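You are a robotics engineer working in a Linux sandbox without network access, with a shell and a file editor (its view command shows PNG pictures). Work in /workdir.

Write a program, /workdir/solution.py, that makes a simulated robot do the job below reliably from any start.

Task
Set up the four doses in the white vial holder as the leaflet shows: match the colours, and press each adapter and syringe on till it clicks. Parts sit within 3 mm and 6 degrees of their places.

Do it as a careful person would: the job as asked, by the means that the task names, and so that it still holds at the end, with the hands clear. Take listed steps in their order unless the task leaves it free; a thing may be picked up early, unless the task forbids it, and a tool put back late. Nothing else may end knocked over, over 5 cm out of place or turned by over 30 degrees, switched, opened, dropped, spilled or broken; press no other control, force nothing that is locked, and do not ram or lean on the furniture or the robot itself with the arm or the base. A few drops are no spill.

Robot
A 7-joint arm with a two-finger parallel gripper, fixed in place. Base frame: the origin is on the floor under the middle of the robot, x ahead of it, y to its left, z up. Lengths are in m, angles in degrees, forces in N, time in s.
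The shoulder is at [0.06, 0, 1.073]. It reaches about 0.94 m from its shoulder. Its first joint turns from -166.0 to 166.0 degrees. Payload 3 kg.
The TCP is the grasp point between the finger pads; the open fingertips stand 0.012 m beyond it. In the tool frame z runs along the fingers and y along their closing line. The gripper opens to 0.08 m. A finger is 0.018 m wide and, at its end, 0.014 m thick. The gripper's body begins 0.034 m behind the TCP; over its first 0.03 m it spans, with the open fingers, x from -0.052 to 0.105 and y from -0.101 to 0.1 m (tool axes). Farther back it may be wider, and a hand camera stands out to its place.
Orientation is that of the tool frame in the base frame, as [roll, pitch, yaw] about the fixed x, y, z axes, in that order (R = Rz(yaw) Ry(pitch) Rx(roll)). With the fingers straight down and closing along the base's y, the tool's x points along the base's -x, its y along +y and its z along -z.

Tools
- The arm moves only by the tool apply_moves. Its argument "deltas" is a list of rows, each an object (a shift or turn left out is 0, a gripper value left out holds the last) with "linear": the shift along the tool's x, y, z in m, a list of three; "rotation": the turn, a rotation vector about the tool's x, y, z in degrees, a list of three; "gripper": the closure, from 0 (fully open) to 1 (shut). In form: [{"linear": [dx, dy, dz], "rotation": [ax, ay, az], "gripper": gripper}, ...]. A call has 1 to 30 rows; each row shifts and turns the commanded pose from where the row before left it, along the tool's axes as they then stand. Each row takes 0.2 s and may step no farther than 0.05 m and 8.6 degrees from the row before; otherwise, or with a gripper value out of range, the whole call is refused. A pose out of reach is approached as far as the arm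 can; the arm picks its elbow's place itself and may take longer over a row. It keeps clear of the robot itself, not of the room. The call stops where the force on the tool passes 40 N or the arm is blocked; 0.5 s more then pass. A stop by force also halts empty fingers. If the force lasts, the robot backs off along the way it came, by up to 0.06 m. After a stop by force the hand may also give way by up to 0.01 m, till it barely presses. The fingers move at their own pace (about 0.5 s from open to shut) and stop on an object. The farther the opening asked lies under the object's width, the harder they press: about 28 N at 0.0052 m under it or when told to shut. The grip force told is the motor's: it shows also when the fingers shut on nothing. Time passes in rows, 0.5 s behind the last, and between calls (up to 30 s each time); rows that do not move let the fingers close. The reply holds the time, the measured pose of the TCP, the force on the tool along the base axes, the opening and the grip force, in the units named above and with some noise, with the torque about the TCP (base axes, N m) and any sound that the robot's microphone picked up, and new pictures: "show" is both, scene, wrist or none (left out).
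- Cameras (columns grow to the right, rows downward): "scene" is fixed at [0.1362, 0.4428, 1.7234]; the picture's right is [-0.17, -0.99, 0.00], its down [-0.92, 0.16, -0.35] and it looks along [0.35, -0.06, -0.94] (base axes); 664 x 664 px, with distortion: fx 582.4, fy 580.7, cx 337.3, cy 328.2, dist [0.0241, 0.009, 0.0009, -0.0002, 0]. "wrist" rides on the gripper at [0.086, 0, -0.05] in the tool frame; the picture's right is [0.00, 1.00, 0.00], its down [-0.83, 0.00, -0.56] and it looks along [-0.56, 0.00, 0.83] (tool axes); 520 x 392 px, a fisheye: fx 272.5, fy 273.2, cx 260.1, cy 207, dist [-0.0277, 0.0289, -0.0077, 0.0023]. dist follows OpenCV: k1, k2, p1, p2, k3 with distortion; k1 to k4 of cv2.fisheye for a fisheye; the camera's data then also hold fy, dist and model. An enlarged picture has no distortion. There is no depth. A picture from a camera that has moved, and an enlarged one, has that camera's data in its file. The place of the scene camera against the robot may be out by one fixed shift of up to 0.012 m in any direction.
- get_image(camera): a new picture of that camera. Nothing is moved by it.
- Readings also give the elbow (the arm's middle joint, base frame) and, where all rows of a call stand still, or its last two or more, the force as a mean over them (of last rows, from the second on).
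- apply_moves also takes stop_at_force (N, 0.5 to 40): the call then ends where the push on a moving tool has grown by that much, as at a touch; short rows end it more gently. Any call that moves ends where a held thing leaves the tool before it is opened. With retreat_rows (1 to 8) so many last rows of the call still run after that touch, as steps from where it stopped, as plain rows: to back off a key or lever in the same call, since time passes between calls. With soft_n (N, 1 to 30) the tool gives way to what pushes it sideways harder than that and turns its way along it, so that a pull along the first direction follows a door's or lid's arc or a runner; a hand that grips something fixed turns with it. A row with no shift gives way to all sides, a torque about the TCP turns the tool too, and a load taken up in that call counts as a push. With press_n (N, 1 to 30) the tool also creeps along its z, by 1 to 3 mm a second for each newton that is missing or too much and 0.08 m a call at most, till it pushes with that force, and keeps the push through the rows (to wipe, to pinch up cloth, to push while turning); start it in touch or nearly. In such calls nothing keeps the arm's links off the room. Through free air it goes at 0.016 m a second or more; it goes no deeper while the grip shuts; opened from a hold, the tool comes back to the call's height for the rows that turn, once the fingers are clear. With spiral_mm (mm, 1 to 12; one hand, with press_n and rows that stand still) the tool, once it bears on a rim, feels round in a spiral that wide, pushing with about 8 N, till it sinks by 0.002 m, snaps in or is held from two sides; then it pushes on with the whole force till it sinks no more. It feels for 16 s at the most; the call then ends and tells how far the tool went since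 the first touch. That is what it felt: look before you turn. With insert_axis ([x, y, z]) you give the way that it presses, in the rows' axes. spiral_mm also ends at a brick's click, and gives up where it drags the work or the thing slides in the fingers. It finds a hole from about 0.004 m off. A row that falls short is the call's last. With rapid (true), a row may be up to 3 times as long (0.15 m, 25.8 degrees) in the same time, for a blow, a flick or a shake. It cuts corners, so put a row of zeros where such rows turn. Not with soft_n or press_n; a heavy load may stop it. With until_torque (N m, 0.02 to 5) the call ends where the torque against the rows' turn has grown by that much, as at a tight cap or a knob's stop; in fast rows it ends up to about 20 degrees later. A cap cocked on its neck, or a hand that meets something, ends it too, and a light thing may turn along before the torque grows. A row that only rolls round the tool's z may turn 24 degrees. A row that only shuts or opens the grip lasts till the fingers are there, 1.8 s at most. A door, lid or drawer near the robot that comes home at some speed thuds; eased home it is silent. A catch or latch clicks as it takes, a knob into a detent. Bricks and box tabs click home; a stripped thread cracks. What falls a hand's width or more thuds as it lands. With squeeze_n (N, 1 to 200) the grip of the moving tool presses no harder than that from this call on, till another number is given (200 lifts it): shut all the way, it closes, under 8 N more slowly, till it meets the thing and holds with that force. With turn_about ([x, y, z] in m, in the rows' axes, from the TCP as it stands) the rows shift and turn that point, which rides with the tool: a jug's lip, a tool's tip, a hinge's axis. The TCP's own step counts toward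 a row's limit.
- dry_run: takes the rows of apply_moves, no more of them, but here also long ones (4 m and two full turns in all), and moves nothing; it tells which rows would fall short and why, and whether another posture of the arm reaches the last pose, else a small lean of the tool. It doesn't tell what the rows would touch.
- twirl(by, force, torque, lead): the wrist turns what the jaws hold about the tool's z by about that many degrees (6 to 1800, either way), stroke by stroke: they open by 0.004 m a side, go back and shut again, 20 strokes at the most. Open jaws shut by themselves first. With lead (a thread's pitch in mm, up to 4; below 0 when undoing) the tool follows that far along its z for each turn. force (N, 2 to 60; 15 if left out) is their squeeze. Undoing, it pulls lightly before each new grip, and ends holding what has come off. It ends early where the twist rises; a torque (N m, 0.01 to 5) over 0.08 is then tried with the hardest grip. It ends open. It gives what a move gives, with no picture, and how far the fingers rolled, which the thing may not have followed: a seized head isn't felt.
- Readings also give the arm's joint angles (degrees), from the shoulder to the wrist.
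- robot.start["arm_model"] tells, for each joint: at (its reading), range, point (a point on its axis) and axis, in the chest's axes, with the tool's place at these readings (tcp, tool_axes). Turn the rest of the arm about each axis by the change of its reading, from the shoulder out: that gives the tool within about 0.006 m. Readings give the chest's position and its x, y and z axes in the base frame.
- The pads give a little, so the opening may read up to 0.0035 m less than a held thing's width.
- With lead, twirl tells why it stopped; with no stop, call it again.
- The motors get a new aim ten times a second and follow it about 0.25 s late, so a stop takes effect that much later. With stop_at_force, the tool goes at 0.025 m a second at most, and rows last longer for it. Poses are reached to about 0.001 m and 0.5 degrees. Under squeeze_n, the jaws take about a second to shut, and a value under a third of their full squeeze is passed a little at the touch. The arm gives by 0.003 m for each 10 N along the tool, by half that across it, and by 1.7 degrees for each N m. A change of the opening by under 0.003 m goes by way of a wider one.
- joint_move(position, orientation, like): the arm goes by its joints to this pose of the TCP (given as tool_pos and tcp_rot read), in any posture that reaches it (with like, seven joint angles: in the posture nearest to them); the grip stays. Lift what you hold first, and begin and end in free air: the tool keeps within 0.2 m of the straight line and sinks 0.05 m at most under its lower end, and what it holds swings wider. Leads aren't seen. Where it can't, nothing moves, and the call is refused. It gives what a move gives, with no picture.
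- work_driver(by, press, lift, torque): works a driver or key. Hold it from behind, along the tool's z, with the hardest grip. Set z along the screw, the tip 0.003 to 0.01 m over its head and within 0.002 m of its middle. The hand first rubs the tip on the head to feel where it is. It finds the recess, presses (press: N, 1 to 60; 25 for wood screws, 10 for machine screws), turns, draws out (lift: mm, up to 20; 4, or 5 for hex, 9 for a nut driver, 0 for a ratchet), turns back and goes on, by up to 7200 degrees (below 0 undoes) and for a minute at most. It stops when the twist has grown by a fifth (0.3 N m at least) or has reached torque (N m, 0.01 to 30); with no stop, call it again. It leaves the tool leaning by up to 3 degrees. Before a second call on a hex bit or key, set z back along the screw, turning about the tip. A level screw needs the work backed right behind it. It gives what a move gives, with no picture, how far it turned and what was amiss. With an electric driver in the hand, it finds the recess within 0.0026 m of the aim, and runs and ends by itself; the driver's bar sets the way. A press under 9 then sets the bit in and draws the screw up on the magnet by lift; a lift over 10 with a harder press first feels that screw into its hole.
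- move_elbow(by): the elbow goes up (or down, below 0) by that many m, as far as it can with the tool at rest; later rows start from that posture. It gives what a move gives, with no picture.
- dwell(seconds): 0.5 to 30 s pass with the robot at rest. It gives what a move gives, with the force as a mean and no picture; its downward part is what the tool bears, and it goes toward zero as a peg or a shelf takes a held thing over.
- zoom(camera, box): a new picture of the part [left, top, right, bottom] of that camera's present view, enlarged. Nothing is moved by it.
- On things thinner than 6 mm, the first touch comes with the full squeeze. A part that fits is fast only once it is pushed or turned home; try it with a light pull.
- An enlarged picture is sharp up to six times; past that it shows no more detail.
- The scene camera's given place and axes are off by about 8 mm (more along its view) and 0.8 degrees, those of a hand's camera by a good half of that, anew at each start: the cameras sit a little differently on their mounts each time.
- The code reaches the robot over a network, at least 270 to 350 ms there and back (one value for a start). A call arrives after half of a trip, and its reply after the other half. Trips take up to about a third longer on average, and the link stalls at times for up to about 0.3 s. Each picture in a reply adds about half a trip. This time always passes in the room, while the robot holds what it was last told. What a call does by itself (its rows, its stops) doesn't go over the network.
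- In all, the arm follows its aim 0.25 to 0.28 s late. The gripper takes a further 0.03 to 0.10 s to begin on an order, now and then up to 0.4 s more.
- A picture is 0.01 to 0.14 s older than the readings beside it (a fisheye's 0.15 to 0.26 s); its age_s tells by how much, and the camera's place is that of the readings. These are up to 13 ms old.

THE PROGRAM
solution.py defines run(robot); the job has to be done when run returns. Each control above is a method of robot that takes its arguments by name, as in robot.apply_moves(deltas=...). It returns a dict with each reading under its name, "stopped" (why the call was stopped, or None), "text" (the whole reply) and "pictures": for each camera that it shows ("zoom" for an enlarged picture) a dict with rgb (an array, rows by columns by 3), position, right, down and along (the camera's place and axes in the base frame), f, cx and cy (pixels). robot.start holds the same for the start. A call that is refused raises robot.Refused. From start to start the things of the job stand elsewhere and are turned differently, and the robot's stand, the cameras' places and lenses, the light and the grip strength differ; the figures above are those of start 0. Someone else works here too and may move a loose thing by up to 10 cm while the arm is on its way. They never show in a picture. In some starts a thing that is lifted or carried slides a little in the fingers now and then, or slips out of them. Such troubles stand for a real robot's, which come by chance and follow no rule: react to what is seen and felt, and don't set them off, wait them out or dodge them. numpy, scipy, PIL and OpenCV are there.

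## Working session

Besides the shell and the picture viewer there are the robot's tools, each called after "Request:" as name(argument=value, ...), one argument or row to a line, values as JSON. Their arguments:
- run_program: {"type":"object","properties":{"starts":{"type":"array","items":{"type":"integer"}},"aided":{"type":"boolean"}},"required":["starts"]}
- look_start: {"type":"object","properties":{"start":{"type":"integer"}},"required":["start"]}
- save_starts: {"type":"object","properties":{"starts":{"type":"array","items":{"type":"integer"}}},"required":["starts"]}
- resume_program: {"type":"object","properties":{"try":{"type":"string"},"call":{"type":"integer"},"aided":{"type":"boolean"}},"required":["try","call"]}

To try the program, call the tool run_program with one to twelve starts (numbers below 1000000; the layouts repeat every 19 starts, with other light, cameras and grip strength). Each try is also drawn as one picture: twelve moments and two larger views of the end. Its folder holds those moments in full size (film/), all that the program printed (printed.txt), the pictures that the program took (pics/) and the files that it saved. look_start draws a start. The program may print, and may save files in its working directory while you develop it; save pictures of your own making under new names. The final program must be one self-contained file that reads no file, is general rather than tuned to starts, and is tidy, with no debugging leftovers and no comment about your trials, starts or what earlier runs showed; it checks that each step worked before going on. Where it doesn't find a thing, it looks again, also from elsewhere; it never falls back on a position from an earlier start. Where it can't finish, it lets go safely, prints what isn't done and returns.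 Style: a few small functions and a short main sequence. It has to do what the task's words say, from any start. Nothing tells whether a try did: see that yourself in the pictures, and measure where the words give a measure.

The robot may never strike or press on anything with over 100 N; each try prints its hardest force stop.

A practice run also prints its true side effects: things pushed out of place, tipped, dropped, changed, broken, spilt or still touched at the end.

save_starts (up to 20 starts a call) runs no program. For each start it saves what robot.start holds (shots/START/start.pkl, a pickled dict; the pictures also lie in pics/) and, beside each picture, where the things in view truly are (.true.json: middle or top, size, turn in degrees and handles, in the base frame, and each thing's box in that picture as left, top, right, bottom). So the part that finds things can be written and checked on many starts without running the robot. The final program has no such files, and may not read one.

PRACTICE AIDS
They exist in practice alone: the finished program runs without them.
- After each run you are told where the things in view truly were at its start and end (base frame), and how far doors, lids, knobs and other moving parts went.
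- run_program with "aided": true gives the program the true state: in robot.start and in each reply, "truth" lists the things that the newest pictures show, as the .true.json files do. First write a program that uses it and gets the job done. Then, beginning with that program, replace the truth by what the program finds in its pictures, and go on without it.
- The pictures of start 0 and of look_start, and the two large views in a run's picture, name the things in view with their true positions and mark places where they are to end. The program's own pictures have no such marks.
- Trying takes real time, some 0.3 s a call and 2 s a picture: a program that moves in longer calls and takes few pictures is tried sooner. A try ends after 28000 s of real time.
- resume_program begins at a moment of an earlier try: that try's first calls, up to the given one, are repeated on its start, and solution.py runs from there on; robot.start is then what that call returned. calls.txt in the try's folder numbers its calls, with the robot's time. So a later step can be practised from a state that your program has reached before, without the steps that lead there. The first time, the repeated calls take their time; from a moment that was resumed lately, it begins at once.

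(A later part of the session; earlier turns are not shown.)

```bash
cd /workdir; wc -l src/*.py; cat src/a_core.py src/f_work.py
```

```text
  342 src/a_core.py
  145 src/b_sight.py
  151 src/c_parts.py
   66 src/d_room.py
  112 src/e_bench.py
  334 src/f_work.py
   20 src/y_drop.py
   19 src/y_exp.py
   25 src/y_piv.py
   36 src/y_tip.py
   41 src/z_dev.py
 1291 total
"""Sets up the four doses: vials into their wells, neck plate, adapters, syringes.

Lengths are in m and angles in degrees unless a name says otherwise. A pose is a 4 x 4 matrix.
"""
from collections import namedtuple
from contextlib import suppress
from functools import cache, cached_property

import cv2
import numpy as np
from scipy.ndimage import gaussian_filter1d
from scipy.optimize import least_squares
from scipy.spatial.transform import Rotation

UP = np.array([0.0, 0.0, 1.0])
SHOULDER = np.array([0.06, 0.0, 1.073])
TABLE = 0.74

# The holder's frame: on the table under its middle, x along the wells, y away from the labels.
HOLDER_TOP, PLATE_TOP = 0.022, 0.013
WELLS = (np.arange(4) - 1.5) * 0.062
POSTS = (-0.131, 0.131)
LABEL = -0.0319

# How far a fit may shift and turn (radians) a thing: flat on the table, standing, in its seat, in the fingers.
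FLAT = [0.01, 0.01, 1e-9, 1e-9, 1e-9, 0.05]
STANDING = [0.005, 0.005, 0.0005, 0.015, 0.015, 1e-9]
SEATED = [0.003, 0.003, 0.003, 0.03, 0.03, 1e-9]
IN_HAND = {"vial": [0.002, 0.001, 0.003, 0.005, 0.05, 0.005],
           "plate": [0.002, 0.001, 0.003, 0.005, 0.05, 0.005],
           "adapter": [0.0005, 0.001, 0.0005, 0.005, 0.006, 0.005],
           "syringe": [0.002, 0.001, 0.003, 0.005, 0.05, 0.1]}

# The gap that is wanted round the hand, and the overlap of its generous outline at which a move is given up.
ROOM, CLASH = 0.003, 0.008

# rests: heights over the table at which the part may stand, the usual one first; seat: its height in its place;
# depth: how far it goes in; grip: height of the TCP over its foot; opening, width: of the fingers round it and on it;
# press: in N; turn: steps of yaw that leave it alike; clear: the share of its outline that shows in the fingers;
# profile: radii and the heights up to which they hold.
Kind = namedtuple("Kind", "rests seat depth grip opening width press turn clear profile")
KINDS = {
    "vial": Kind((0, 0.006, 0.022), 0.006, 0.016, 0.069, 0.036, 0.0195, 12, 10, 0.83, [(0.021, 0.053), (0.01, 0.069)]),
    "plate": Kind((0, 0.0525, 0.0645), 0.0525, 0.016, 0.0145, 0.066, 0.0507, 10, 180, 0.58, None),
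    "adapter": Kind((0, 0.022, 0.0655, 0.074), 0.067, 0.008, 0.035, 0.03, 0.014, 24, 10, 0.72,
                    [(0.0145, 0.018), (0.0075, 0.034)]),
    "syringe": Kind((0.006, 0.097), 0.092, 0.009, 0.109, 0.028, 0.0102, 12, 180, 0.85, [(0.014, 0.092), (0.009, 0.13)]),
}
Part = namedtuple("Part", "kind colour")
PLATE = Part("plate", None)
PARTS = [Part(kind, colour) for kind in KINDS for colour in ([None] if kind == "plate" else range(4))]
CLICKING = ("adapter", "syringe")

# Places of the hand to look from, in the holder's frame: along it, behind it, height, yaw and lean.
OVERVIEW = [(0, -0.1, 0.3, -90, 15), (0.18, -0.1, 0.32, -90, 20), (0.2, 0.06, 0.32, -90, 20),
            (0.12, 0.05, 0.32, -30, 25), (0, 0.06, 0.32, -90, 0), (-0.18, 0.06, 0.3, -130, 15),
            (-0.16, -0.1, 0.3, -90, 20)]
CLOSE_UPS = [(-0.03, 0, 0.17, -165, 0), (-0.04, -0.03, 0.17, -130, 20), (0, 0.03, 0.2, -90, -15),
             (0.02, -0.03, 0.17, -60, 20), (0.04, 0, 0.19, -10, 0)]
FRONT = [(-0.06, -0.1, 0.27, -115, -10), (0.06, -0.1, 0.27, -65, -10)]

# Where to aim, in mm from a seat, each time that a part does not go in.
FEELERS = [(0, 0), (0, 0), (0, 0), (1.5, 0), (0, 1.5), (-1.5, 0), (0, -1.5), (3, 0), (-3, 0)]

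# Boxes of the hand camera's picture to enlarge.
WIDE, MIDDLE, NEAR = [110, 40, 410, 340], [110, 70, 410, 370], [145, 162, 375, 392]


class Trouble(Exception):
    """A step did not work."""


# ---------------------------------------------------------------- poses

def pose(xyz=(0, 0, 0), yaw=0.0, pitch=0.0, roll=0.0):
    T = np.eye(4)
    T[:3, :3] = Rotation.from_euler("xyz", [roll, pitch, yaw], degrees=True).as_matrix()
    T[:3, 3] = xyz
    return T


def nudge(step):
    """The pose for a shift and a rotation vector in radians."""
    T = pose(step[:3])
    T[:3, :3] = Rotation.from_rotvec(step[3:]).as_matrix()
    return T


def hand(xyz, yaw, lean=0.0):
    """Fingers down, the camera's side towards yaw; lean turns the fingers towards that side."""
    return pose(xyz, yaw, -lean, 180)


def put(T, points):
    return np.asarray(points, float) @ T[:3, :3].T + T[:3, 3]


def shifted(T, by):
    return pose(by) @ T


def yaw_of(T):
    return np.degrees(np.arctan2(T[1, 0], T[0, 0]))


def tilt_of(T):
    """The angle between the pose's z and the vertical, up or down."""
    return np.degrees(np.arccos(min(abs(T[2, 2]), 1)))


def unit(v):
    return v / (np.linalg.norm(v, axis=-1, keepdims=True) + 1e-12)


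inv = np.linalg.inv
MOUNT = pose((0.086, 0, -0.05), pitch=-34.08) @ pose(yaw=90)  # the hand's camera, in the tool frame
WORK_AREA = pose((0.4, 0.3, TABLE)), 0.4  # the middle and half size of the table within reach
LYING = pose((0, 0, 0.021), pitch=90)  # a vial on its side
SLIDES = [pose((x, 0, z), pitch=tilt)  # ways in which a part may have slid in the fingers
          for tilt in (0, -8, 8) for x in (0, -0.004, 0.004) for z in (0, 0.004, -0.003, 0.008, 0.013)]


# ---------------------------------------------------------------- pictures

class Lens:
    """What the pictures tell about a camera: its mounting error and how it shows the colours."""

    def __init__(self):
        self.error, self.white, self.colours, self.table = np.zeros(6), None, None, None


class View:
    """A picture with its camera, and maps of what shows in it."""

    def __init__(self, picture, lens, opening=None):
        self.data, self.lens, self.opening = picture, lens, opening
        axes = np.array([picture["right"], picture["down"], picture["along"]]).T
        self.given = pose(picture["position"])
        self.given[:3, :3] = Rotation.from_matrix(axes).as_matrix()

    @property
    def camera(self):
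        return self.given @ nudge(self.lens.error)

    @property
    def tool(self):
        return self.given @ inv(MOUNT)

    @cached_property
    def rgb(self):
        rgb = self.data["rgb"].astype(np.float32)
        return rgb / (np.percentile(rgb.min(2), 97) if self.lens.white is None else self.lens.white)

    @cached_property
    def pale(self):
        return np.minimum(self.rgb.min(2), 1.1)

    @cached_property
    def vivid(self):
        return np.ptp(self.rgb, axis=2) / (self.rgb.max(2) + 0.05)

    @cached_property
    def hue(self):
        return chroma(cv2.GaussianBlur(self.rgb, (0, 0), 0.7))

    @cached_property
    def covered(self):
        """How much each pixel differs from the bare table (0 to 1)."""
        return np.minimum(np.linalg.norm(self.hue - self.lens.table, axis=2) / np.linalg.norm(self.lens.table), 1)

    @cached_property
    def sharp(self):
        """How much each pixel lies on an edge (0 to 1)."""
        smooth = cv2.GaussianBlur(self.rgb, (0, 0), 0.8)
        slope = np.linalg.norm(np.hypot(cv2.Sobel(smooth, -1, 1, 0), cv2.Sobel(smooth, -1, 0, 1)), axis=2)
        return slope / (slope + 0.25)

    @cached_property
    def tints(self):
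        """For each of the four colours, how much each pixel is like it (0 to 1)."""
        hue, colours = self.hue, self.lens.colours
        strength, match = hue @ colours.T / (colours ** 2).sum(1), unit(hue) @ unit(colours).T
        return np.clip(strength / 0.3 - 1.1, 0, 1) * np.clip((match - 0.88) / 0.07, 0, 1)

    def project(self, points):
        d = self.data
        x, y, z = np.moveaxis(put(inv(self.camera), points), -1, 0)
        centre = np.array([d["cx"], d["cy"]])
        if d.get("model") == "fisheye":
            r = np.hypot(x, y) + 1e-12
            angle = np.minimum(np.arctan2(r, z), 1.5)
            gain, centre = angle * np.polyval([*d["dist"][::-1], 1], angle ** 2) / r, centre - 0.5
        else:
            gain = 1 / np.maximum(z, 1e-3)
            if "dist" in d:
                gain = gain * np.polyval([d["dist"][1], d["dist"][0], 1], (x * x + y * y) * gain ** 2)
        return np.stack([x * gain * d["f"], y * gain * d.get("fy", d["f"])], -1) + centre

    def sample(self, image, points):
        """The image's values where these points show; NaN outside the picture."""
        return pixels(image, self.project(points))

    def hidden(self, points):
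        """Which points lie behind the fingers."""
        if self.opening is None:
            return np.zeros(points.shape[:-1], bool)
        x, y, z = np.moveaxis(put(inv(self.tool), points) - MOUNT[:3, 3], -1, 0)
        part = -0.077 / np.minimum(x, -1e-6)
        return (part < 1) & (part * z < 0.064) & (part * np.abs(y) > 0.38 * self.opening)


def pixels(image, at):
    """The image's values at these places; NaN outside it."""
    values = cv2.remap(image, at.reshape(-1, *at.shape[-2:]).astype(np.float32), None, cv2.INTER_LINEAR,
                       borderValue=[np.nan] * 4)
    return values.reshape(at.shape[:-1] + image.shape[2:])


def chroma(rgb):
    level = np.log(rgb + 0.04)
    return level - level.mean(-1, keepdims=True)


# ---------------------------------------------------------------- the arm

class Arm:
    """Keeps track of the commanded pose, the newest readings and what was heard."""

    def __init__(self, robot):
        self.robot, self.lens = robot, Lens()
        self.state, self.sounds = robot.start, []
        self.aim = self.home = self.pose

    @property
    def pose(self):
        roll, pitch, yaw = self.state["tcp_rot"]
        return pose(self.state["tool_pos"], yaw, pitch, roll)

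    @property
    def width(self):
        return self.state["grip_width"]

    def call(self, control, **arguments):
        try:
            reply = getattr(self.robot, control)(**arguments)
        except self.robot.Refused as refusal:
            raise Trouble(f"the robot refused: {refusal}")
        if "tool_pos" in reply:
            self.state = reply
        if "heard" in reply:
            self.sounds.append(str(reply["heard"]))
        return reply

    def move(self, *goals, step=0.04, width=None, rest=1, **options):
        """Goes through the poses; returns True if it got there without a stop."""
        path = [self.aim] + [T for a, b in zip((self.aim,) + goals, goals) for T in line(a, b, step)]
        rows = [{"linear": row[:3, 3].tolist(),
                 "rotation": Rotation.from_matrix(row[:3, :3]).as_rotvec(degrees=True).tolist()}
                for row in (inv(a) @ b for a, b in zip(path, path[1:]))] + [{} for _ in range(rest)]
        if width is not None:
            rows[0]["gripper"] = 1 - width / 0.08
        for first in range(0, len(rows), 30):
            reply = self.call("apply_moves", deltas=rows[first:first + 30], **options)
            if reply["stopped"] or "out of reach" in reply["text"]:
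                self.aim = self.pose
                return False
        self.aim = path[-1]
        return True

    def ease(self, goal, stages=3):
        """Comes to the goal in stages, each from the measured pose, to make up for friction; False at a touch."""
        for left in range(stages, 0, -1):
            self.aim = self.pose
            stage = shifted(goal, (self.aim - goal)[2, 3] * (1 - 1 / left) * UP)
            if not self.move(stage, step=0.004, rest=0, stop_at_force=5):
                return False
        self.aim = self.pose
        return True

    def feel(self, goal, force, step=0.003):
        """Goes down to the goal, or till the push has grown by force; returns True if it met something."""
        met = not self.move(goal, step=step, stop_at_force=force)
        if met:
            self.aim = shifted(goal, (self.pose - goal)[2, 3] * UP)
        return met

    def shut(self):
        """Shuts the fingers, once more if a jolt has halted them."""
        return self.move(width=0) or self.move(width=0)

    def rise(self, height, step=0.02, rest=0):
        return self.move(shifted(self.aim, height * UP), step=step, rest=rest)

    def swing(self, goal):
        """Goes to the goal by the joints, in the posture with the elbow upright."""
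        towards, now = easiest_yaw(goal) - 225, self.state["joint angles"]
        with suppress(Trouble):
            self.call("joint_move", position=goal[:3, 3].tolist(),
                      orientation=Rotation.from_matrix(goal[:3, :3]).as_euler("xyz", degrees=True).tolist(),
                      like=[towards, 0, 0, now[3], 0, now[5], towards + 180 - wrist_yaw(goal)])
        self.aim = self.pose

    def unwind(self):
        """High over the table, rights the elbow if it has wandered aside, so that the arm keeps its reach."""
        if abs(self.state["joint angles"][2]) > 15 and self.aim[2, 3] > TABLE + 0.25:
            self.swing(self.aim)

    def withdraw(self):
        """Rises clear of the things; if the arm's posture bars that, it goes by its joints to where it began."""
        if not self.move(reachable(shifted(self.aim, max(TABLE + 0.3 - self.aim[2, 3], 0) * UP)), rest=0):
            self.swing(self.home)

    def look(self, box=None):
        if box is None:
            return View(self.call("get_image", camera="wrist")["pictures"]["wrist"], self.lens, self.width)
        return View(self.call("zoom", camera="wrist", box=box)["pictures"]["zoom"], self.lens, self.width)


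def easiest_yaw(T):
    """The yaw at which the last joint is in the middle of its range, for a tool at this place."""
    x, y, _ = T[:3, 3] - SHOULDER
    return np.degrees(np.arctan2(y, x)) + 225


def wrist_yaw(T):
    """The tool's yaw, counted so that it runs without a jump over the last joint's range."""
    middle = easiest_yaw(T)
    return (yaw_of(T) - middle + 180) % 360 - 180 + middle


def line(start, goal, step):
    """Poses along a straight line up to the goal, turning the way round that the last joint allows."""
    turn = wrist_yaw(goal) - wrist_yaw(start)
    rest = Rotation.from_matrix((inv(pose(yaw=turn) @ start) @ goal)[:3, :3]).as_rotvec()
    shift = goal[:3, 3] - start[:3, 3]
    count = int(max(1, np.ceil(np.linalg.norm(shift) / step),
                    np.ceil((abs(turn) + np.degrees(np.linalg.norm(rest))) / 8.4)))
    poses = []
    for part in np.arange(1, count + 1) / count:
        poses.append(pose(yaw=turn * part) @ start @ nudge([0, 0, 0, *rest * part]))
        poses[-1][:3, 3] = start[:3, 3] + shift * part
    return poses


# ---------------------------------------------------------------- taking and setting parts

def best_hand(bench, part, opening, *choices):
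    """The roomiest hand pose in reach and its room, from the first list of choices that gives room enough.

    Where several have room, it is one that needs little leaning and turning.
    """
    boxes, points, easy = hand_boxes(opening), bench.obstacles(part), wrist_yaw(bench.arm.aim)
    points = points[np.linalg.norm((points - choices[0][0][:3, 3])[:, :2], axis=1) < 0.3]

    def merit(T):
        room = gap(T, boxes, points)
        return 5 * min(room, 0.005) + 0.2 * min(room, 0.02) - 4e-4 * tilt_of(T) - 2.5e-5 * abs(wrist_yaw(T) - easy)
    best, most = None, -np.inf
    for poses in choices:
        T = max(filter(in_reach, poses), key=merit, default=None)
        if T is not None and gap(T, boxes, points) > most:
            best, most = T, gap(T, boxes, points)
        if most > ROOM:
            break
    return best, most


def come_down(arm, grip, opening):
    arm.move(shifted(grip, 0.035 * UP), width=opening, rest=2)
    if not arm.ease(shifted(grip, 0.011 * UP)) or arm.feel(grip, 4):
        raise Trouble("the hand met something on its way down")


def take(bench, part, grip, opening):
    """Comes down to the grip, shuts the fingers and checks what they hold."""
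    arm = bench.arm
    come_down(arm, grip, opening)
    arm.shut()
    held = inv(arm.pose) @ bench.places[part]
    squared_by_pads = nudge([0, 0, 0, *np.cross(held[:3, 2], held[:3, 2] * [1, 0, 1])])
    bench.load, bench.held, bench.opening = part, squared_by_pads @ held, opening
    if measure(bench, [np.eye(4)]) < 0.45 or abs((bench.held @ inv(held))[0, 3]) > 0.004:
        let_go(bench)
        raise Trouble("it does not sit right in the fingers")


def lift(bench):
    """Lifts the part clear and checks that it, and nothing more, came up."""
    arm, height = bench.arm, 0.05 if bench.load.kind == "syringe" else 0.01
    arm.rise(height, 0.01, rest=3)
    debug("  weight", arm.state["mean force"])
    if arm.state["grasp_force"] < 5 or not bench.holding:
        let_go(bench)
        raise Trouble("it slipped out")
    if arm.state["mean force"][2] < -4:
        arm.feel(shifted(arm.aim, -height * UP), 8)
        let_go(bench)
        raise Trouble("something came up with it")
    measure(bench)


def pick(bench, part):
    """Grips a round part that stands upright."""
    arm, spec, place = bench.arm, KINDS[part.kind], bench.places[part]
    grips = [place @ hand((spec.grip + abs(lean) * 7e-5) * UP, yaw, lean)
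             for yaw in range(0, 360, spec.turn) for lean in (0, -10, 10, 20, 30, 40)]
    rolled = [grip @ pose(roll=roll) for grip in grips for roll in (-8, 8) if part.kind == "adapter"]
    grip, room = best_hand(bench, part, spec.opening, grips, rolled)
    if room < -CLASH:
        raise Trouble("the hand can't get to it")
    debug("pick", *part, round(yaw_of(inv(bench.holder) @ grip)), round(np.degrees(np.arcsin(grip[2, 0]))), round(np.degrees(np.arcsin(grip[2, 1]))), room)
    bench.travel(shifted(grip, 0.05 * UP), width=0.06)
    share, stands = fit_part([arm.look(WIDE)], part, pose(place[:3, 3], yaw_of(grip)), STANDING)
    debug("  hover", share, (stands - place)[:3, 3], round(tilt_of(stands), 1))
    if share < 0.5:
        raise Trouble("it is no longer where it was seen")
    bench.places[part] = stands
    take(bench, part, shifted(grip, put(stands, spec.grip * UP) - put(place, spec.grip * UP)), spec.opening)


def measure(bench, slides=SLIDES):
    """Notes where the part now sits in the fingers; returns how well its outline fits there."""
    part, view = bench.load, bench.arm.look(WIDE if bench.load == PLATE else NEAR)
    if not bench.holding:
        raise Trouble("it is not in the fingers")
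    best, held, clear = -np.inf, bench.held, KINDS[part.kind].clear
    for slide in slides:
        share, seen = fit_part([view], part, view.tool @ slide @ bench.held, IN_HAND[part.kind], view.tool)
        slid = inv(view.tool) @ seen @ inv(bench.held)
        score = share - 0.008 * tilt_of(slid) - 4 * np.linalg.norm(slid[:3, 3])
        if score > best:
            best, held = score, slid @ bench.held
        if best > clear:
            break
    change = inv(bench.held) @ held
    debug("  held", bench.arm.width, round(best, 2), change[:3, 3], "tilt %.1f" % np.degrees(change[0, 2]), "yaw %.1f" % yaw_of(change), slide[:3, 3])
    if best > clear - 0.2:
        bench.held = held
    return best


def carry(bench, target, depth):
    """Brings the part over the target, turned as suits the hand; returns the target so turned."""
    goals = [target @ pose(yaw=yaw) @ inv(bench.held) for yaw in range(0, 360, KINDS[bench.load.kind].turn)]
    goals.sort(key=lambda T: np.linalg.norm((T - bench.arm.aim)[:3, :3]))
    choices = [goals[:1], goals[1:]] if bench.load == PLATE else [goals]
    goal, room = best_hand(bench, bench.load, bench.opening, *choices)
    if room < -CLASH:
        raise Trouble("the hand can't get to its place")
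    debug("  carry", round(yaw_of(inv(bench.holder) @ goal)), room)
    bench.travel(shifted(goal, (depth + 0.018) * UP))
    return goal @ bench.held


def lower(bench, target, depth, force):
    """Lines the part up over the target and presses it down; returns how far from the target it ended."""
    arm = bench.arm
    measure(bench)
    goal = target @ inv(bench.held)
    arm.sounds.clear()
    if arm.ease(shifted(goal, min(depth + 0.003, (arm.pose - goal)[2, 3]) * UP)):
        debug("  over", (arm.pose - goal)[:2, 3])
        arm.feel(shifted(goal, -0.016 * UP), force)
    measure(bench)
    left = inv(target) @ arm.pose @ bench.held
    debug("  pressed", left[:3, 3], round(tilt_of(left), 1), arm.sounds)
    return left[:3, 3]


def let_go(bench):
    bench.load = None
    bench.arm.move(width=bench.opening)
    bench.arm.rise(0.04)


def set_down(bench, spot):
    """Stands the part gently on the spot."""
    depth = 0.036 if bench.load.kind == "syringe" else 0
    bench.places[bench.load] = spot = carry(bench, spot, depth)
    lower(bench, spot, depth, 4)
    let_go(bench)


def put_in(bench):
    """Presses the gripped part into its seat; if it does not go in, allows for the arm's drift and feels round."""
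    arm, part, spec = bench.arm, bench.load, KINDS[bench.load.kind]
    seat, place = bench.seat(part), bench.places[part]
    if part.kind in CLICKING and np.linalg.norm((place - seat)[:2, 3]) < 0.004:
        seat = pose(seat[:3, 3], yaw_of(place))
    else:
        lift(bench)
        seat = carry(bench, seat, spec.depth)
    drift = np.zeros(2)
    for feeler in FEELERS:
        aside = np.divide(feeler, 1000) - drift
        *miss, height = lower(bench, seat @ pose((*aside, 0)), spec.depth, spec.press)
        home = np.hypot(*aside + miss) < 0.004 and -0.003 < height < (0.001 if part.kind in CLICKING else 0.002)
        if home or any("snap" in sound for sound in arm.sounds):
            bench.places[part] = seat
            bench.done.add(part)
            return let_go(bench)
        drift = (drift + np.clip(miss, -0.002, 0.002)) / 2
        arm.rise(spec.depth + 0.018 - height, 0.005)
    raise Trouble("it would not go in")


def stand_up(bench, part):
    """Takes a lying vial aslant by its cap and raises it so far that it settles on its foot."""
    def aslant(*ways):
        return [ground @ pose((0.067, 0, 0.021), roll=roll) @ pose(pitch=lean) @ hand(0.006 * UP, yaw)
                for yaw, lean in ways for roll in (0, -12, 12)]
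    arm, place = bench.arm, bench.places[part]
    ground = place @ inv(LYING)
    slanted, flatter = aslant((180, 30), (180, 40), (0, 25)), aslant((180, 20), (0, 10), (0, 0))
    grip, room = best_hand(bench, part, 0.034, slanted, flatter)
    debug("stand up", room, grip is not None and round(np.degrees(np.arcsin(grip[2, 0]))))
    if room < -ROOM:
        raise Trouble("it has fallen where the hand has no room")
    bench.travel(shifted(grip, 0.06 * UP), width=0.06)
    view = arm.look(WIDE)
    share, lies = best_of(fit_part([view], part, ground @ pose((x, -6e-4 * turn, 0), turn) @ LYING, FLAT, ground)
                          for turn in (0, -7, 7) for x in (0, -0.004, 0.004))
    debug("  hover", share, (lies - place)[:3, 3], yaw_of(inv(ground) @ lies @ inv(LYING)))
    if share < 0.4:
        raise Trouble("it is no longer where it was seen")
    come_down(arm, lies @ inv(place) @ grip, 0.034)
    arm.shut()
    settled = lies @ pose((0.021, 0, 0), pitch=-20) @ pose((-0.021, 0, 0))
    bench.load, bench.held, bench.opening = part, inv(arm.pose) @ settled, 0.05
    carry(bench, ground @ pose((0.035, 0, 0)), 0)
    arm.feel(shifted(arm.aim, -0.025 * UP), 3)
    let_go(bench)


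# ---------------------------------------------------------------- the neck plate

def view_plate(bench):
    """Looks at the plate from close by and returns its exact pose."""
    plate = bench.places[PLATE]
    side = -90 if abs(yaw_of(inv(bench.holder) @ plate)) < 90 else 90
    bench.travel(reachable(plate @ pose(yaw=side) @ hand((0.015, 0, 0.2), 0)), width=0.08)
    view = bench.arm.look(WIDE)
    _, plate = spot_plate([view], plate, 0.015, 0.001, range(-4, 5))
    share, plate = fit_part([view], PLATE, plate, FLAT)
    debug("plate", share, plate[:3, 3], yaw_of(plate), (plate - bench.places[PLATE])[:3, 3])
    if share < 0.5:
        raise Trouble("it is no longer where it was seen")
    bench.places[PLATE] = plate
    return plate


def take_plate(bench, grip, opening):
    """Goes over the grip, makes sure that the plate still lies there, and takes it."""
    bench.travel(shifted(grip, 0.04 * UP), width=opening)
    share, plate = fit_part([bench.arm.look(WIDE)], PLATE, bench.places[PLATE], FLAT)
    debug("  hoverplate", share, (plate - bench.places[PLATE])[:3, 3], yaw_of(inv(plate) @ bench.places[PLATE]))
    if share < 0.45:
        raise Trouble("it is no longer where it was seen")
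    grip, bench.places[PLATE] = plate @ inv(bench.places[PLATE]) @ grip, plate
    take(bench, PLATE, grip, opening)


def grip_across(bench, plate):
    """The best grip across the middle of a plate at this pose, and its room."""
    spec = KINDS["plate"]
    height = spec.grip if plate[2, 3] < TABLE + 0.05 else 0.011
    grips = [plate @ hand((u, 0, height), yaw) for yaw in (0, 180) for u in (0, -0.008, 0.008)]
    return best_hand(bench, PLATE, spec.opening, grips)


def parking(bench, plate):
    """A free spot near by at which the plate can be taken across its middle; failing that, on top of the vials."""
    points, box = bench.obstacles(PLATE), bounds(shape("plate"))
    now = put(inv(bench.holder), plate[:3, 3])[1]
    spots = [bench.holder @ pose((u, now + v, 0)) for u in (-0.062, 0, 0.062) for v in np.arange(-0.05, 0.051, 0.005)]
    rooms = np.array([min(gap(spot, box, points), grip_across(bench, spot)[1], 0.012) for spot in spots])
    best = np.argmax(rooms - 0.03 * np.linalg.norm(np.array(spots)[:, :3, 3] - plate[:3, 3], axis=1))
    debug("  parking", put(inv(bench.holder), spots[best][:3, 3]), rooms[best])
    return spots[best] if rooms[best] > ROOM + 0.0015 else bench.holder @ pose((WELLS[1], 0, KINDS["plate"].rests[2]))


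def park_plate(bench, plate):
    """Lifts the plate by two of its holes and lays it where its sides are free."""
    def by_holes(*middles):
        return [plate @ hand((u, 0, 0.0055), yaw, lean) @ pose((0, 0, -0.012))
                for u in middles for yaw in (90, 270) for lean in (0, 5, 10, -5, -10)]
    grip, room = best_hand(bench, PLATE, 0.048, by_holes(0), by_holes(-0.062, 0.062))
    if room < 0:
        raise Trouble("there is no room to take it")
    debug("  along", room, round(yaw_of(inv(bench.holder) @ grip)), round(tilt_of(grip)), put(inv(plate), grip[:3, 3]))
    take_plate(bench, grip, 0.048)
    lift(bench)
    set_down(bench, parking(bench, plate))


def pick_plate(bench):
    """Grips the plate across its middle, after moving it if the hand has no room for that."""
    for _ in range(3):
        plate = view_plate(bench)
        grip, room = grip_across(bench, plate)
        debug("  across", room)
        if room > ROOM:
            return take_plate(bench, grip, KINDS["plate"].opening)
        park_plate(bench, plate)
    raise Trouble("there is no room to take it")


# ---------------------------------------------------------------- the job

def name(part):
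    return "the neck plate" if part == PLATE else f"the {part.kind} of dose {part.colour + 1}"


def free_hand(bench):
    """Stands what the hand holds back where it came from, or else right where it is, and lifts the hand."""
    arm = bench.arm
    try:
        if bench.holding:
            set_down(bench, bench.places[bench.load])
    except Trouble:
        if bench.holding:
            arm.feel(shifted(arm.aim, (TABLE - arm.aim[2, 3]) * UP), 4, 0.005)
            let_go(bench)
    bench.load = None
    arm.rise(0.04)
    arm.withdraw()


def set_part(bench, part):
    """Puts one part into its seat; after any trouble it looks the table over, each time from elsewhere."""
    for aside in (None, (0, 0), (0.04, -0.03), (-0.04, -0.04), (0, -0.07), (0.02, 0)):
        try:
            if aside:
                bench.take_stock(bench.look_from(OVERVIEW, aside=aside))
            if part in bench.places and tilt_of(bench.places[part]) > 45:
                stand_up(bench, part)
                bench.take_stock(bench.look_from(OVERVIEW))
            if part not in bench.places or tilt_of(bench.places[part]) > 45:
                raise Trouble("it was not found standing")
            if part == PLATE:
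                pick_plate(bench)
            else:
                pick(bench, part)
            return put_in(bench)
        except Trouble as trouble:
            print(f"Trouble with {name(part)}: {trouble}.")
            debug("TROUBLE", *part, trouble)
            free_hand(bench)
    raise Trouble(f"{name(part)} could not be set")


def set_all(bench, kind):
    """Sets the parts of one kind, looks them over, and finds and sets again any that do not show in their seats."""
    parts = [part for part in PARTS if part.kind == kind]
    for part in parts:
        set_part(bench, part)
    again = bench.amiss(parts)
    if again:
        print("Setting again:", ", ".join(map(name, again)))
        debug("NOTE amiss", again)
        bench.done.difference_update(again)
        bench.take_stock(bench.look_from(OVERVIEW))
    for part in again:
        set_part(bench, part)


def run(robot):
    bench = Bench(Arm(robot))
    try:
        bench.find_holder()
        for kind in KINDS:
            set_all(bench, kind)
        print("All four doses are set up.")
    except Trouble as trouble:
        print(f"Stopped: {trouble}. Not done:", ", ".join(name(part) for part in PARTS if part not in bench.done))
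    bench.arm.withdraw()
```

```bash
cd /workdir; cat src/e_bench.py src/d_room.py; sed -n 80,260p runs/039_start1041/notes.txt
```

```text
# ---------------------------------------------------------------- the bench

class Bench:
    """What is known of the things on the table, and the looks that tell it."""

    def __init__(self, arm):
        self.arm = arm
        self.holder = self.leaflet = self.stand_yaw = None
        self.places, self.done = {}, set()
        self.load = self.held = self.opening = None

    @property
    def holding(self):
        return self.load is not None and self.arm.width > KINDS[self.load.kind].width / 2

    def seat(self, part):
        return self.holder @ pose((0 if part == PLATE else WELLS[part.colour], 0, KINDS[part.kind].seat))

    def in_stand(self):
        return [part for part, T in self.places.items() if part.kind == "syringe" and T[2, 3] < TABLE + 0.05]

    def obstacles(self, without=None):
        """Points on all that the hand has to keep clear of."""
        post = np.vstack([column(0.0065, 0.063), column(0.004, 0.077)])
        points = [put(self.holder, np.vstack([slab(0.29, 0.084, HOLDER_TOP)] + [post + (u, 0, 0) for u in POSTS]))]
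        points += [put(T, shape(part.kind)) for part, T in self.places.items() if part != without]
        points += [put(self.places[part], slab(0.06, 0.056, 0.034)) for part in self.in_stand()]
        if self.leaflet is not None:
            points.append(put(self.leaflet @ pose((0, -0.005, 0), roll=70), slab(0.42, 0.28, 0) + (0, 0.14, 0)))
        return np.vstack(points)

    def travel(self, goal, width=None):
        """Rises, crosses no higher than is needed to clear all things, and comes down to the goal."""
        arm, points = self.arm, self.obstacles(self.load)
        bodies = [(np.eye(4), hand_boxes(max(arm.width, width or 0)))]
        if self.load:
            bodies.append((self.held, bounds(shape(self.load.kind))))
        else:
            arm.unwind()
        for height in np.arange(max(arm.aim[2, 3], goal[2, 3]), TABLE + 0.4, 0.01):
            ends = [reachable(shifted(T, (height - T[2, 3]) * UP)) for T in (arm.aim, goal)]
            near = points[points[:, 2] > height - 0.16]
            gaps = (gap(T @ at, boxes, near) for T in line(*ends, 0.02) for at, boxes in bodies)
            if not len(near) or all(room > 0.012 for room in gaps):
                break
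        arrived = arm.move(*ends, goal, step=0.02 if self.load else 0.04, width=width, rest=2)
        if self.load and not self.holding:
            raise Trouble("it slipped out")
        if not arrived:
            raise Trouble("the arm was stopped on its way")

    def look_from(self, spots, box=None, aside=(0, 0)):
        views = []
        for u, v, height, yaw, lean in spots:
            self.travel(reachable(self.holder @ hand((u + aside[0], v + aside[1], height), yaw, lean)), width=0.08)
            views.append(self.arm.look(box))
        return views

    def find_holder(self):
        """Finds the holder roughly from afar, then exactly with the hand's camera; swings the arm to look again."""
        arm, home = self.arm, self.arm.home
        for swing in (-30, 20, -60, 0):
            score, self.holder = best_of(spot_holder(View(picture, Lens()), *WORK_AREA, 0.005, range(0, 360, 3))
                                         for picture in arm.state["pictures"].values())
            if score > 0.7:
                views = self.look_from(OVERVIEW + CLOSE_UPS)
                self.holder, misfit = calibrate(views[len(OVERVIEW):], self.holder)
                debug("holder", self.holder[:3, 3], yaw_of(self.holder), misfit, self.arm.lens.error, score)
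                if misfit < 0.0004:
                    learn_colours(views[len(OVERVIEW):], self.holder)
                    return self.take_stock([View(view.data, view.lens, view.opening) for view in views])
            arm.rise(home[2, 3] - arm.aim[2, 3])
            arm.move(pose(SHOULDER, swing) @ shifted(home, -SHOULDER), rest=2, show="both")
        raise Trouble("the holder was not found")

    def take_stock(self, views):
        """Notes where the leaflet is, and all parts that are not yet in their places."""
        score, leaflet = spot_leaflet(views, self.holder)
        if score > 0.35:
            self.leaflet = leaflet
        self.places = {part: self.places[part] for part in self.done}
        for kind in KINDS:
            wanted = [part for part in PARTS if part.kind == kind and part not in self.done]
            found = [spot_parts(views, kind, shifted(self.holder, rest * UP), 0.16 if k else 0.34)
                     for k, rest in enumerate(KINDS[kind].rests) if wanted]
            for part in wanted:
                score, place = best_of(finds[part.colour] for finds in found)
                debug("  stock", *part, [round(float(finds[part.colour][0]), 2) for finds in found])
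                if score < 0.7 and kind == "vial":
                    score, place = best_of([(score, place), spot_fallen(views, part.colour, self.holder)])
                    debug("  fallen", score, place[:3, 3], place[:3, 2])
                if score > 0.5:
                    self.places[part] = place
        row = [self.places[part][:3, 3] for part in self.in_stand()]
        if len(row) > (1 if self.stand_yaw is None else 2):
            along = np.linalg.svd(row - np.mean(row, 0))[2][0]
            self.stand_yaw = np.degrees(np.arctan2(along[0], -along[1]))
        if self.stand_yaw is not None:
            self.places.update({part: pose(self.places[part][:3, 3], self.stand_yaw) for part in self.in_stand()})

    def amiss(self, parts):
        """Looks at the holder from its front; returns those of the parts that do not show in their seats."""
        views = self.look_from(FRONT, MIDDLE)

        def seated(part):
            share, seen = fit_part(views, part, self.seat(part), SEATED)
            off = np.linalg.norm(put(seen, shape(part.kind)) - put(self.seat(part), shape(part.kind)), axis=1).max()
            debug("  seated", *part, round(share, 2), off)
            return share > 0.25 and off < (0.004 if part.kind == "adapter" else 0.006)
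        return [part for part in parts if not seated(part)]


# ---------------------------------------------------------------- room for the hand

def column(radius, top):
    """Points on an upright cylinder that stands at the origin."""
    rim = np.vstack([circle(np.zeros(3), radius, 12)[:, :3], np.zeros(3)])
    return np.vstack([rim + rise * UP for rise in np.linspace(0, top, int(top / 0.008) + 2)])


def slab(length, breadth, top):
    """Points on the top of a box that stands at the origin."""
    u, v = np.meshgrid(*(np.linspace(-size / 2, size / 2, int(size / 0.008) + 2) for size in (length, breadth)))
    return np.stack([u.ravel(), v.ravel(), top + 0 * u.ravel()], 1)


@cache
def shape(kind):
    """Points on a part, in its own frame."""
    if kind == "plate":
        return np.vstack([slab(0.282, 0.051, top) for top in (0, PLATE_TOP)])
    return np.vstack([column(radius, top) for radius, top in KINDS[kind].profile])


def bounds(points):
    """The box round the points, by its middle and half size."""
    low, high = points.min(0, keepdims=True), points.max(0, keepdims=True)
    return (low + high) / 2, (high - low) / 2


def hand_boxes(opening):
    """The hand in the tool frame: fingers, body, camera and wrist, each box by its middle and half size."""
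    finger = np.array([[(-0.010, 0, -0.006), (0.010, 0.015, 0.012)],
                       [(-0.011, 0, -0.016), (0.011, 0.022, -0.006)],
                       [(-0.011, 0, -0.036), (0.011, 0.027, -0.016)]]) + (0, opening / 2, 0)
    body = np.array([[(-0.024, -0.103, -0.05), (0.024, 0.103, -0.034)],
                     [(-0.033, -0.103, -0.11), (0.033, 0.103, -0.048)],
                     [(0.0, -0.025, -0.11), (0.106, 0.025, -0.05)],
                     [(-0.055, -0.06, -0.3), (0.11, 0.06, -0.06)]])
    corners = np.vstack([finger, finger * (1, -1, 1), body])
    return corners.mean(1), np.ptp(corners, axis=1) / 2


def gap(T, boxes, points):
    """The least distance from the boxes, set at pose T, to the points; below 0 where they overlap."""
    out = np.abs(put(inv(T), points)[:, None] - boxes[0]) - boxes[1]
    return (np.linalg.norm(np.maximum(out, 0), axis=2) + np.minimum(out.max(2), 0)).min()


def stretch(T):
    """By how much the pose is too far from the shoulder (above 0) or too near it (below 0)."""
    flange = put(T, (0, 0, -0.21)) - SHOULDER
    x, y, z = flange @ T[:3, :3]
    return max(np.hypot(np.hypot(x, y) - 0.088, z) - 0.708, 0) + min(np.hypot(*flange[:2]) - 0.315, 0)


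def in_reach(T):
    """Whether the arm gets to this pose, and a little above it, with its last joint well within its range."""
    return abs(wrist_yaw(T) - easiest_yaw(T)) < 145 and not stretch(T) and not stretch(shifted(T, 0.07 * UP))


def reachable(T):
    """The pose, drawn in or pushed out as far as the arm needs."""
    for _ in range(4):
        T = shifted(T, -stretch(T) * unit((T[:3, 3] - SHOULDER) * [1, 1, 0]))
    return T
[152]   over [0.8 0. ]
[154]   held 0.0507 0.7800 [-0.  0.  0.] tilt 0.2 yaw -0.1 [0. 0. 0.]
[154]   pressed [-0.6 -0.2 -0.5] 0.4000 []
[160]   seated plate None 0.7400 0.0008
[160] pick adapter 0 -80 0 0 0.0155
[163]   hover 0.9670 [ 0.7  1.1 -0.4] 0.3000
[170]   held 0.0140 0.9100 [0.6 0.  0. ] tilt -0.4 yaw -0.0 [0. 0. 0.]
[171]   weight [0.02, 0.14, -0.09]
[172]   held 0.0140 0.9000 [ 0.5 -0.1 -0.1] tilt -0.4 yaw 0.0 [0. 0. 0.]
[172]   carry -80 0.0130
[174]   held 0.0140 0.9000 [-0.4  0.  -0.2] tilt 0.0 yaw -0.0 [0. 0. 0.]
[177]   over [0.5 0.9]
[179]   held 0.0139 0.9300 [ 0.6 -0.   0.2] tilt -0.4 yaw 0.0 [0. 0. 0.]
[179]   pressed [ 0.8 -0.4 -0.5] 0.5000 ['snap']
[181] pick adapter 1 -80 0 0 0.0197
[183]   hover 0.9560 [-0.1  0.7 -0.1] 0.3000
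[190]   held 0.0140 0.9300 [ 1.  -1.1  1. ] tilt -0.5 yaw -0.0 [0. 0. 0.]
[191]   weight [0.09, -0.11, 0.0]
[192]   held 0.0140 0.9100 [-0.1 -0.  -0.2] tilt -0.2 yaw -0.0 [0. 0. 0.]
[192]   carry -80 0.0152
[194]   held 0.0140 0.8400 [-0.3  0.  -0.1] tilt 0.1 yaw 0.0 [0. 0. 0.]
[197]   over [ 0.8 -0.8]
[199]   held 0.0140 0.8700 [0.8 0.2 0.2] tilt -0.7 yaw -0.0 [0. 0. 0.]
[199]   pressed [0.1 0.2 0.2] 0.2000 ['snap']
[201] pick adapter 2 -90 0 0 0.0262
[203]   hover 0.9670 [-0.5  1.8 -0.5] 0.3000
[209] STOP stopped in row 1: the force on the tool passed its limit at 40 N (the readings are from after the stop); the commanded pose is now the measured one
[211]   held 0.0142 0.9300 [0.5 0.7 0.4] tilt -0.2 yaw 0.0 [0. 0. 0.]
[212]   weight [-0.17, -0.27, 0.11]
[213]   held 0.0142 0.9600 [0.2 0.  0.1] tilt -0.0 yaw -0.0 [0. 0. 0.]
[213]   carry -90 0.0148
[215]   held 0.0142 0.8200 [-0.3 -0.2 -0.1] tilt 0.0 yaw -0.0 [0. 0. 0.]
[218]   over [-0.2 -0.2]
[220]   held 0.0142 0.8500 [0.8 0.1 0.4] tilt -0.6 yaw 0.0 [0. 0. 0.]
[220]   pressed [-0.3 -0.1  0.1] 0.1000 ['snap']
[222] pick adapter 3 -90 20 0 0.0684
[224]   hover 0.9560 [-0.7  1.4 -0.1] 0.7000
[231]   held 0.0141 0.8700 [ 0.9 -0.   0.1] tilt -0.4 yaw -0.0 [0. 0. 0.]
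[232]   weight [-0.39, 0.39, 0.03]
[233]   held 0.0141 0.9500 [0.2 0.1 0.1] tilt -0.3 yaw 0.0 [0. 0. 0.]
[233]   carry -70 0.0157
[235]   held 0.0141 0.9900 [-0.1 -0.  -0.3] tilt -0.2 yaw 0.0 [0. 0. 0.]
[238]   over [-0.2 -0.7]
[240]   held 0.0141 0.8400 [ 3.7 -0.   0.4] tilt -7.5 yaw 0.0 [0. 0. 0.]
[240]   pressed [1.  1.  0.4] 7.1000 ['snap']
[247]   seated adapter 0 0.8200 0.0010
[247]   seated adapter 1 0.8000 0.0013
[247]   seated adapter 2 0.8500 0.0009
[247]   seated adapter 3 0.6900 0.0022
[247] pick syringe 0 -4 0 0 0.0022
[250]   hover 0.8482 [ 3.   0.6 -0.5] 0.1000
[257]   held 0.0103 0.9700 [ 0.4  0.  -0.1] tilt -0.7 yaw -1.4 [0. 0. 0.]
[258]   weight [0.21, 0.12, 0.35]
[259]   held 0.0103 0.9700 [ 0.1  0.1 -0.1] tilt -0.1 yaw 0.5 [0. 0. 0.]
[259]   carry 1 0.0882
[261]   held 0.0103 0.9900 [0.  0.1 0.1] tilt 0.0 yaw 0.0 [0. 0. 0.]
[264]   over [ 0.4 -0.5]
[266]   held 0.0103 0.9800 [ 0.2 -0.5  0.1] tilt -0.1 yaw -0.1 [0. 0. 0.]
[266]   pressed [-0.4 -0.3 -0.4] 0.4000 ['snap']
[268] pick syringe 1 -4 0 0 0.0041
[270]   hover 0.8750 [-1.9 -1.7 -0.6] 0.2000
[277]   held 0.0101 0.9700 [ 0.9 -0.5 -0.2] tilt -0.8 yaw -0.0 [0. 0. 0.]
[278]   weight [-0.32, -0.25, 0.16]
[279]   held 0.0100 0.9200 [ -0.5   2.  -12.7] tilt 0.2 yaw -9.8 [ 0.  0. 13.]
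[279]   carry 10 0.0394
[281]   held 0.0100 0.9400 [ 0.1  0.4 -0.1] tilt -0.1 yaw 0.2 [0. 0. 0.]
[284]   over [-0.4  0.2]
[286]   held 0.0099 0.9000 [ 0.1 -0.7  0.2] tilt 0.2 yaw -1.0 [0. 0. 0.]
[286]   pressed [ 0.7  0.3 -0.6] 0.3000 ['snap']
[288] pick syringe 2 -4 0 0 0.0132
[290]   hover 0.8482 [-0.3 -1.2 -0.2] 0.3000
[297]   held 0.0104 0.9500 [ 0.6 -0.2 -0.3] tilt -0.9 yaw -0.6 [0. 0. 0.]
[298]   weight [-0.02, 0.33, 0.04]
[299]   held 0.0104 0.9500 [ 0.1  0.1 -0.1] tilt -0.1 yaw 0.4 [0. 0. 0.]
[299]   carry 0 0.0334
[301]   held 0.0104 0.9700 [0.1 0.1 0.1] tilt -0.0 yaw -0.6 [0. 0. 0.]
[304]   over [-0.1 -0.3]
[306]   held 0.0104 0.9700 [-0.   0.2  0. ] tilt 0.0 yaw 0.0 [0. 0. 0.]
[306]   pressed [ -2.7   1.5 -15.3] 0.6000 []
[308]   held 0.0104 0.9900 [ 0. -0. -0.] tilt -0.0 yaw 0.1 [0. 0. 0.]
[311]   over [0.  0.2]
[313]   held 0.0104 0.9900 [-0.1  0.2  0. ] tilt 0.0 yaw -0.2 [0. 0. 0.]
[313]   pressed [  0.4   0.7 -14.1] 0.2000 []
[315]   held 0.0104 0.9800 [0. 0. 0.] tilt -0.0 yaw 0.1 [0. 0. 0.]
[318]   over [0.1 0.4]
[320]   held 0.0104 0.9600 [0. 0. 0.] tilt 0.0 yaw -0.1 [0. 0. 0.]
[320]   pressed [ -0.5   0.3 -16.4] 0.2000 []
[322]   held 0.0104 0.9700 [-0.  0. -0.] tilt -0.0 yaw 0.1 [0. 0. 0.]
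[325]   over [-0.1 -0. ]
[327]   held 0.0104 0.9600 [-0.1  0.5  0. ] tilt 0.1 yaw -0.2 [0. 0. 0.]
[327]   pressed [ -1.1   1.3 -14.5] 0.7000 []
[329]   held 0.0104 0.9900 [0.  0.1 0. ] tilt 0.0 yaw 0.1 [0. 0. 0.]
[332]   over [-0.5 -0.7]
[334]   held 0.0104 0.9500 [ 0.  -0.2 -0. ] tilt -0.0 yaw 0.0 [0. 0. 0.]
[334]   pressed [ -1.3  -0.1 -16.4] 0.3000 []
[336]   held 0.0104 0.9900 [-0.  -0.1 -0. ] tilt 0.0 yaw -0.1 [0. 0. 0.]
[339]   over [-0.1  0.2]
[341]   held 0.0104 0.9900 [-0.  -0.1  0. ] tilt 0.0 yaw 0.1 [0. 0. 0.]
[341]   pressed [  0.2  -1.  -16.5] 0.5000 []
[343]   held 0.0104 0.9900 [-0. -0. -0.] tilt -0.0 yaw -0.0 [0. 0. 0.]
[346]   over [-0.7 -0.3]
[348]   held 0.0104 0.9700 [ 0.  -0.1  0. ] tilt -0.0 yaw -0.1 [0. 0. 0.]
[348]   pressed [ -0.    0.6 -15.8] 0.1000 []
[350]   held 0.0104 0.9900 [-0. -0. -0.] tilt 0.0 yaw 0.1 [0. 0. 0.]
[353]   over [0.2 0.2]
[355]   held 0.0104 0.9700 [ 0.  -0.1  0. ] tilt 0.0 yaw -0.1 [0. 0. 0.]
[355]   pressed [ -0.6  -1.  -15.8] 0.5000 []
[357]   held 0.0104 0.9800 [-0.  0. -0.] tilt -0.0 yaw 0.0 [0. 0. 0.]
[360]   over [0.4 0.5]
[362]   held 0.0104 0.9600 [ 0. -0.  0.] tilt 0.0 yaw 0.0 [0. 0. 0.]
[362]   pressed [ -0.6  -0.8 -16.5] 0.3000 []
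[363] TROUBLE syringe 2 it would not go in
[363]   carry -3 0.0139
[365]   held 0.0104 0.9200 [-0.1  0.  -0.1] tilt -0.0 yaw 0.1 [0. 0. 0.]
[368]   over [-0.3 -0.9]
[370]   held 0.0104 0.9400 [ 0.1 -0.3  0.1] tilt 0.0 yaw 0.0 [0. 0. 0.]
[370]   pressed [-0.3 -0.1 -0.6] 0.1000 []
[389]   stock syringe 2 [0.9, 0.34]
[389]   stock syringe 3 [0.87, 0.33]
[389] pick syringe 2 -4 0 0 0.0130
[391]   hover 0.8571 [ 2.3 -0.6 -0.2] 0.4000
[398]   held 0.0104 0.9400 [ 0.6 -0.3 -0.2] tilt -0.8 yaw -0.4 [0. 0. 0.]
[399]   weight [-0.12, -0.16, -0.21]
[400]   held 0.0104 0.9400 [ 0.1 -0.  -0.1] tilt -0.1 yaw -0.1 [0. 0. 0.]
[400]   carry 1 0.0333
[402]   held 0.0104 0.9900 [ 0.1 -0.1  0.1] tilt -0.0 yaw 0.0 [0. 0. 0.]
[405]   over [-0.4 -0.6]
[407]   held 0.0104 1.0000 [ 0. -0.  0.] tilt 0.0 yaw -0.0 [0. 0. 0.]
[407]   pressed [  0.4   0.7 -16.6] 0.2000 []
[409]   held 0.0104 0.9900 [ 0.  -0.1 -0. ] tilt -0.0 yaw 0.1 [0. 0. 0.]
[412]   over [-1.1  0.4]
[414]   held 0.0104 0.9900 [-0. -0.  0.] tilt 0.0 yaw 0.0 [0. 0. 0.]
[414]   pressed [ -0.6  -1.5 -15.5] 0.3000 []
[416]   held 0.0104 0.9900 [ 0.  0. -0.] tilt -0.0 yaw -0.1 [0. 0. 0.]
[419]   over [ 1.1 -0.6]
[421]   held 0.0104 1.0000 [-0.  0.  0.] tilt 0.0 yaw 0.1 [0. 0. 0.]
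[421]   pressed [ -1.    1.3 -16.3] 0.3000 []
[423]   held 0.0104 0.9900 [-0.  -0.1 -0. ] tilt 0.0 yaw -0.1 [0. 0. 0.]
[426]   over [-0.2 -0.2]
[428]   held 0.0104 0.9700 [-0.1 -0.1  0. ] tilt 0.0 yaw -0.1 [0. 0. 0.]
[428]   pressed [  0.   -0.3 -15.5] 0.1000 []
[430]   held 0.0104 0.9900 [ 0.1  0.  -0. ] tilt -0.1 yaw 0.1 [0. 0. 0.]
[433]   over [0.4 0.5]
[435]   held 0.0104 1.0000 [0. 0. 0.] tilt 0.0 yaw -0.1 [0. 0. 0.]
[435]   pressed [  0.2  -0.8 -15.6] 0.2000 []
[437]   held 0.0104 0.9900 [-0. -0. -0.] tilt 0.0 yaw 0.1 [0. 0. 0.]
[440]   over [ 0.1 -0.6]
[442]   held 0.0104 0.9900 [0. 0. 0.] tilt 0.0 yaw -0.1 [0. 0. 0.]
[442]   pressed [  0.6   0.2 -16.4] 0.5000 []
[444]   held 0.0104 0.9900 [-0. -0. -0.] tilt -0.0 yaw 0.1 [0. 0. 0.]
[447]   over [0.8 0.4]
[449]   held 0.0104 1.0000 [0. 0. 0.] tilt 0.0 yaw 0.1 [0. 0. 0.]
[449]   pressed [ -0.3  -0.1 -15.3] 0.3000 []
[451]   held 0.0104 0.9900 [-0. -0. -0.] tilt 0.0 yaw -0.1 [0. 0. 0.]
[454]   over [0.3 0.7]
[456]   held 0.0104 0.9900 [ 0.  -0.1 -0. ] tilt -0.0 yaw 0.0 [0. 0. 0.]
[456]   pressed [  0.   -1.6 -15.3] 0.3000 []
[458]   held 0.0104 0.9900 [-0.   0.1  0. ] tilt 0.0 yaw -0.1 [0. 0. 0.]
[461]   over [-0.6  0.1]
[463]   held 0.0104 1.0000 [-0.  0.  0.] tilt 0.0 yaw 0.1 [0. 0. 0.]
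[463]   pressed [ -0.1   0.1 -16.2] 0.4000 []
[464] TROUBLE syringe 2 it would not go in
[464]   carry -3 0.0130
[466]   held 0.0104 0.9500 [-0.1 -0.   0. ] tilt 0.1 yaw 0.2 [0. 0. 0.]
[469]   over [-0.6  0.2]
[471]   held 0.0104 0.9500 [-0.  -0.3 -0. ] tilt -0.0 yaw 0.3 [0. 0. 0.]
[471]   pressed [-1.1  1.3 22.9] 0.5000 []
[491]   stock syringe 2 [0.88, 0.35]
[491]   stock syringe 3 [0.89, 0.34]
[491] pick syringe 2 -4 0 0 0.0130
[493]   hover 0.8125 [-0.1  5.6 -0.3] 3.1000
[500]   held 0.0100 0.9500 [ 0.6  1.4 -0.1] tilt -0.5 yaw 1.6 [0. 0. 0.]
[501]   weight [0.16, -0.07, 0.17]
[502]   held 0.0100 0.9600 [ 0.1 -0.2 -0.2] tilt -0.2 yaw 2.9 [0. 0. 0.]
[502]   carry -4 0.0314
[504]   held 0.0100 0.9800 [-0.  -0.2  0.1] tilt 0.0 yaw 2.3 [0. 0. 0.]
[507]   over [0.7 0.3]
[509]   held 0.0100 0.9300 [ 0.  -0.2 -0. ] tilt -0.0 yaw -0.1 [0. 0. 0.]
[509]   pressed [ -0.5  -0.6 -16.8] 0.1000 []
[511]   held 0.0100 0.9500 [-0.1 -0.1  0. ] tilt 0.1 yaw -0.2 [0. 0. 0.]
[514]   over [0.3 0.4]
```

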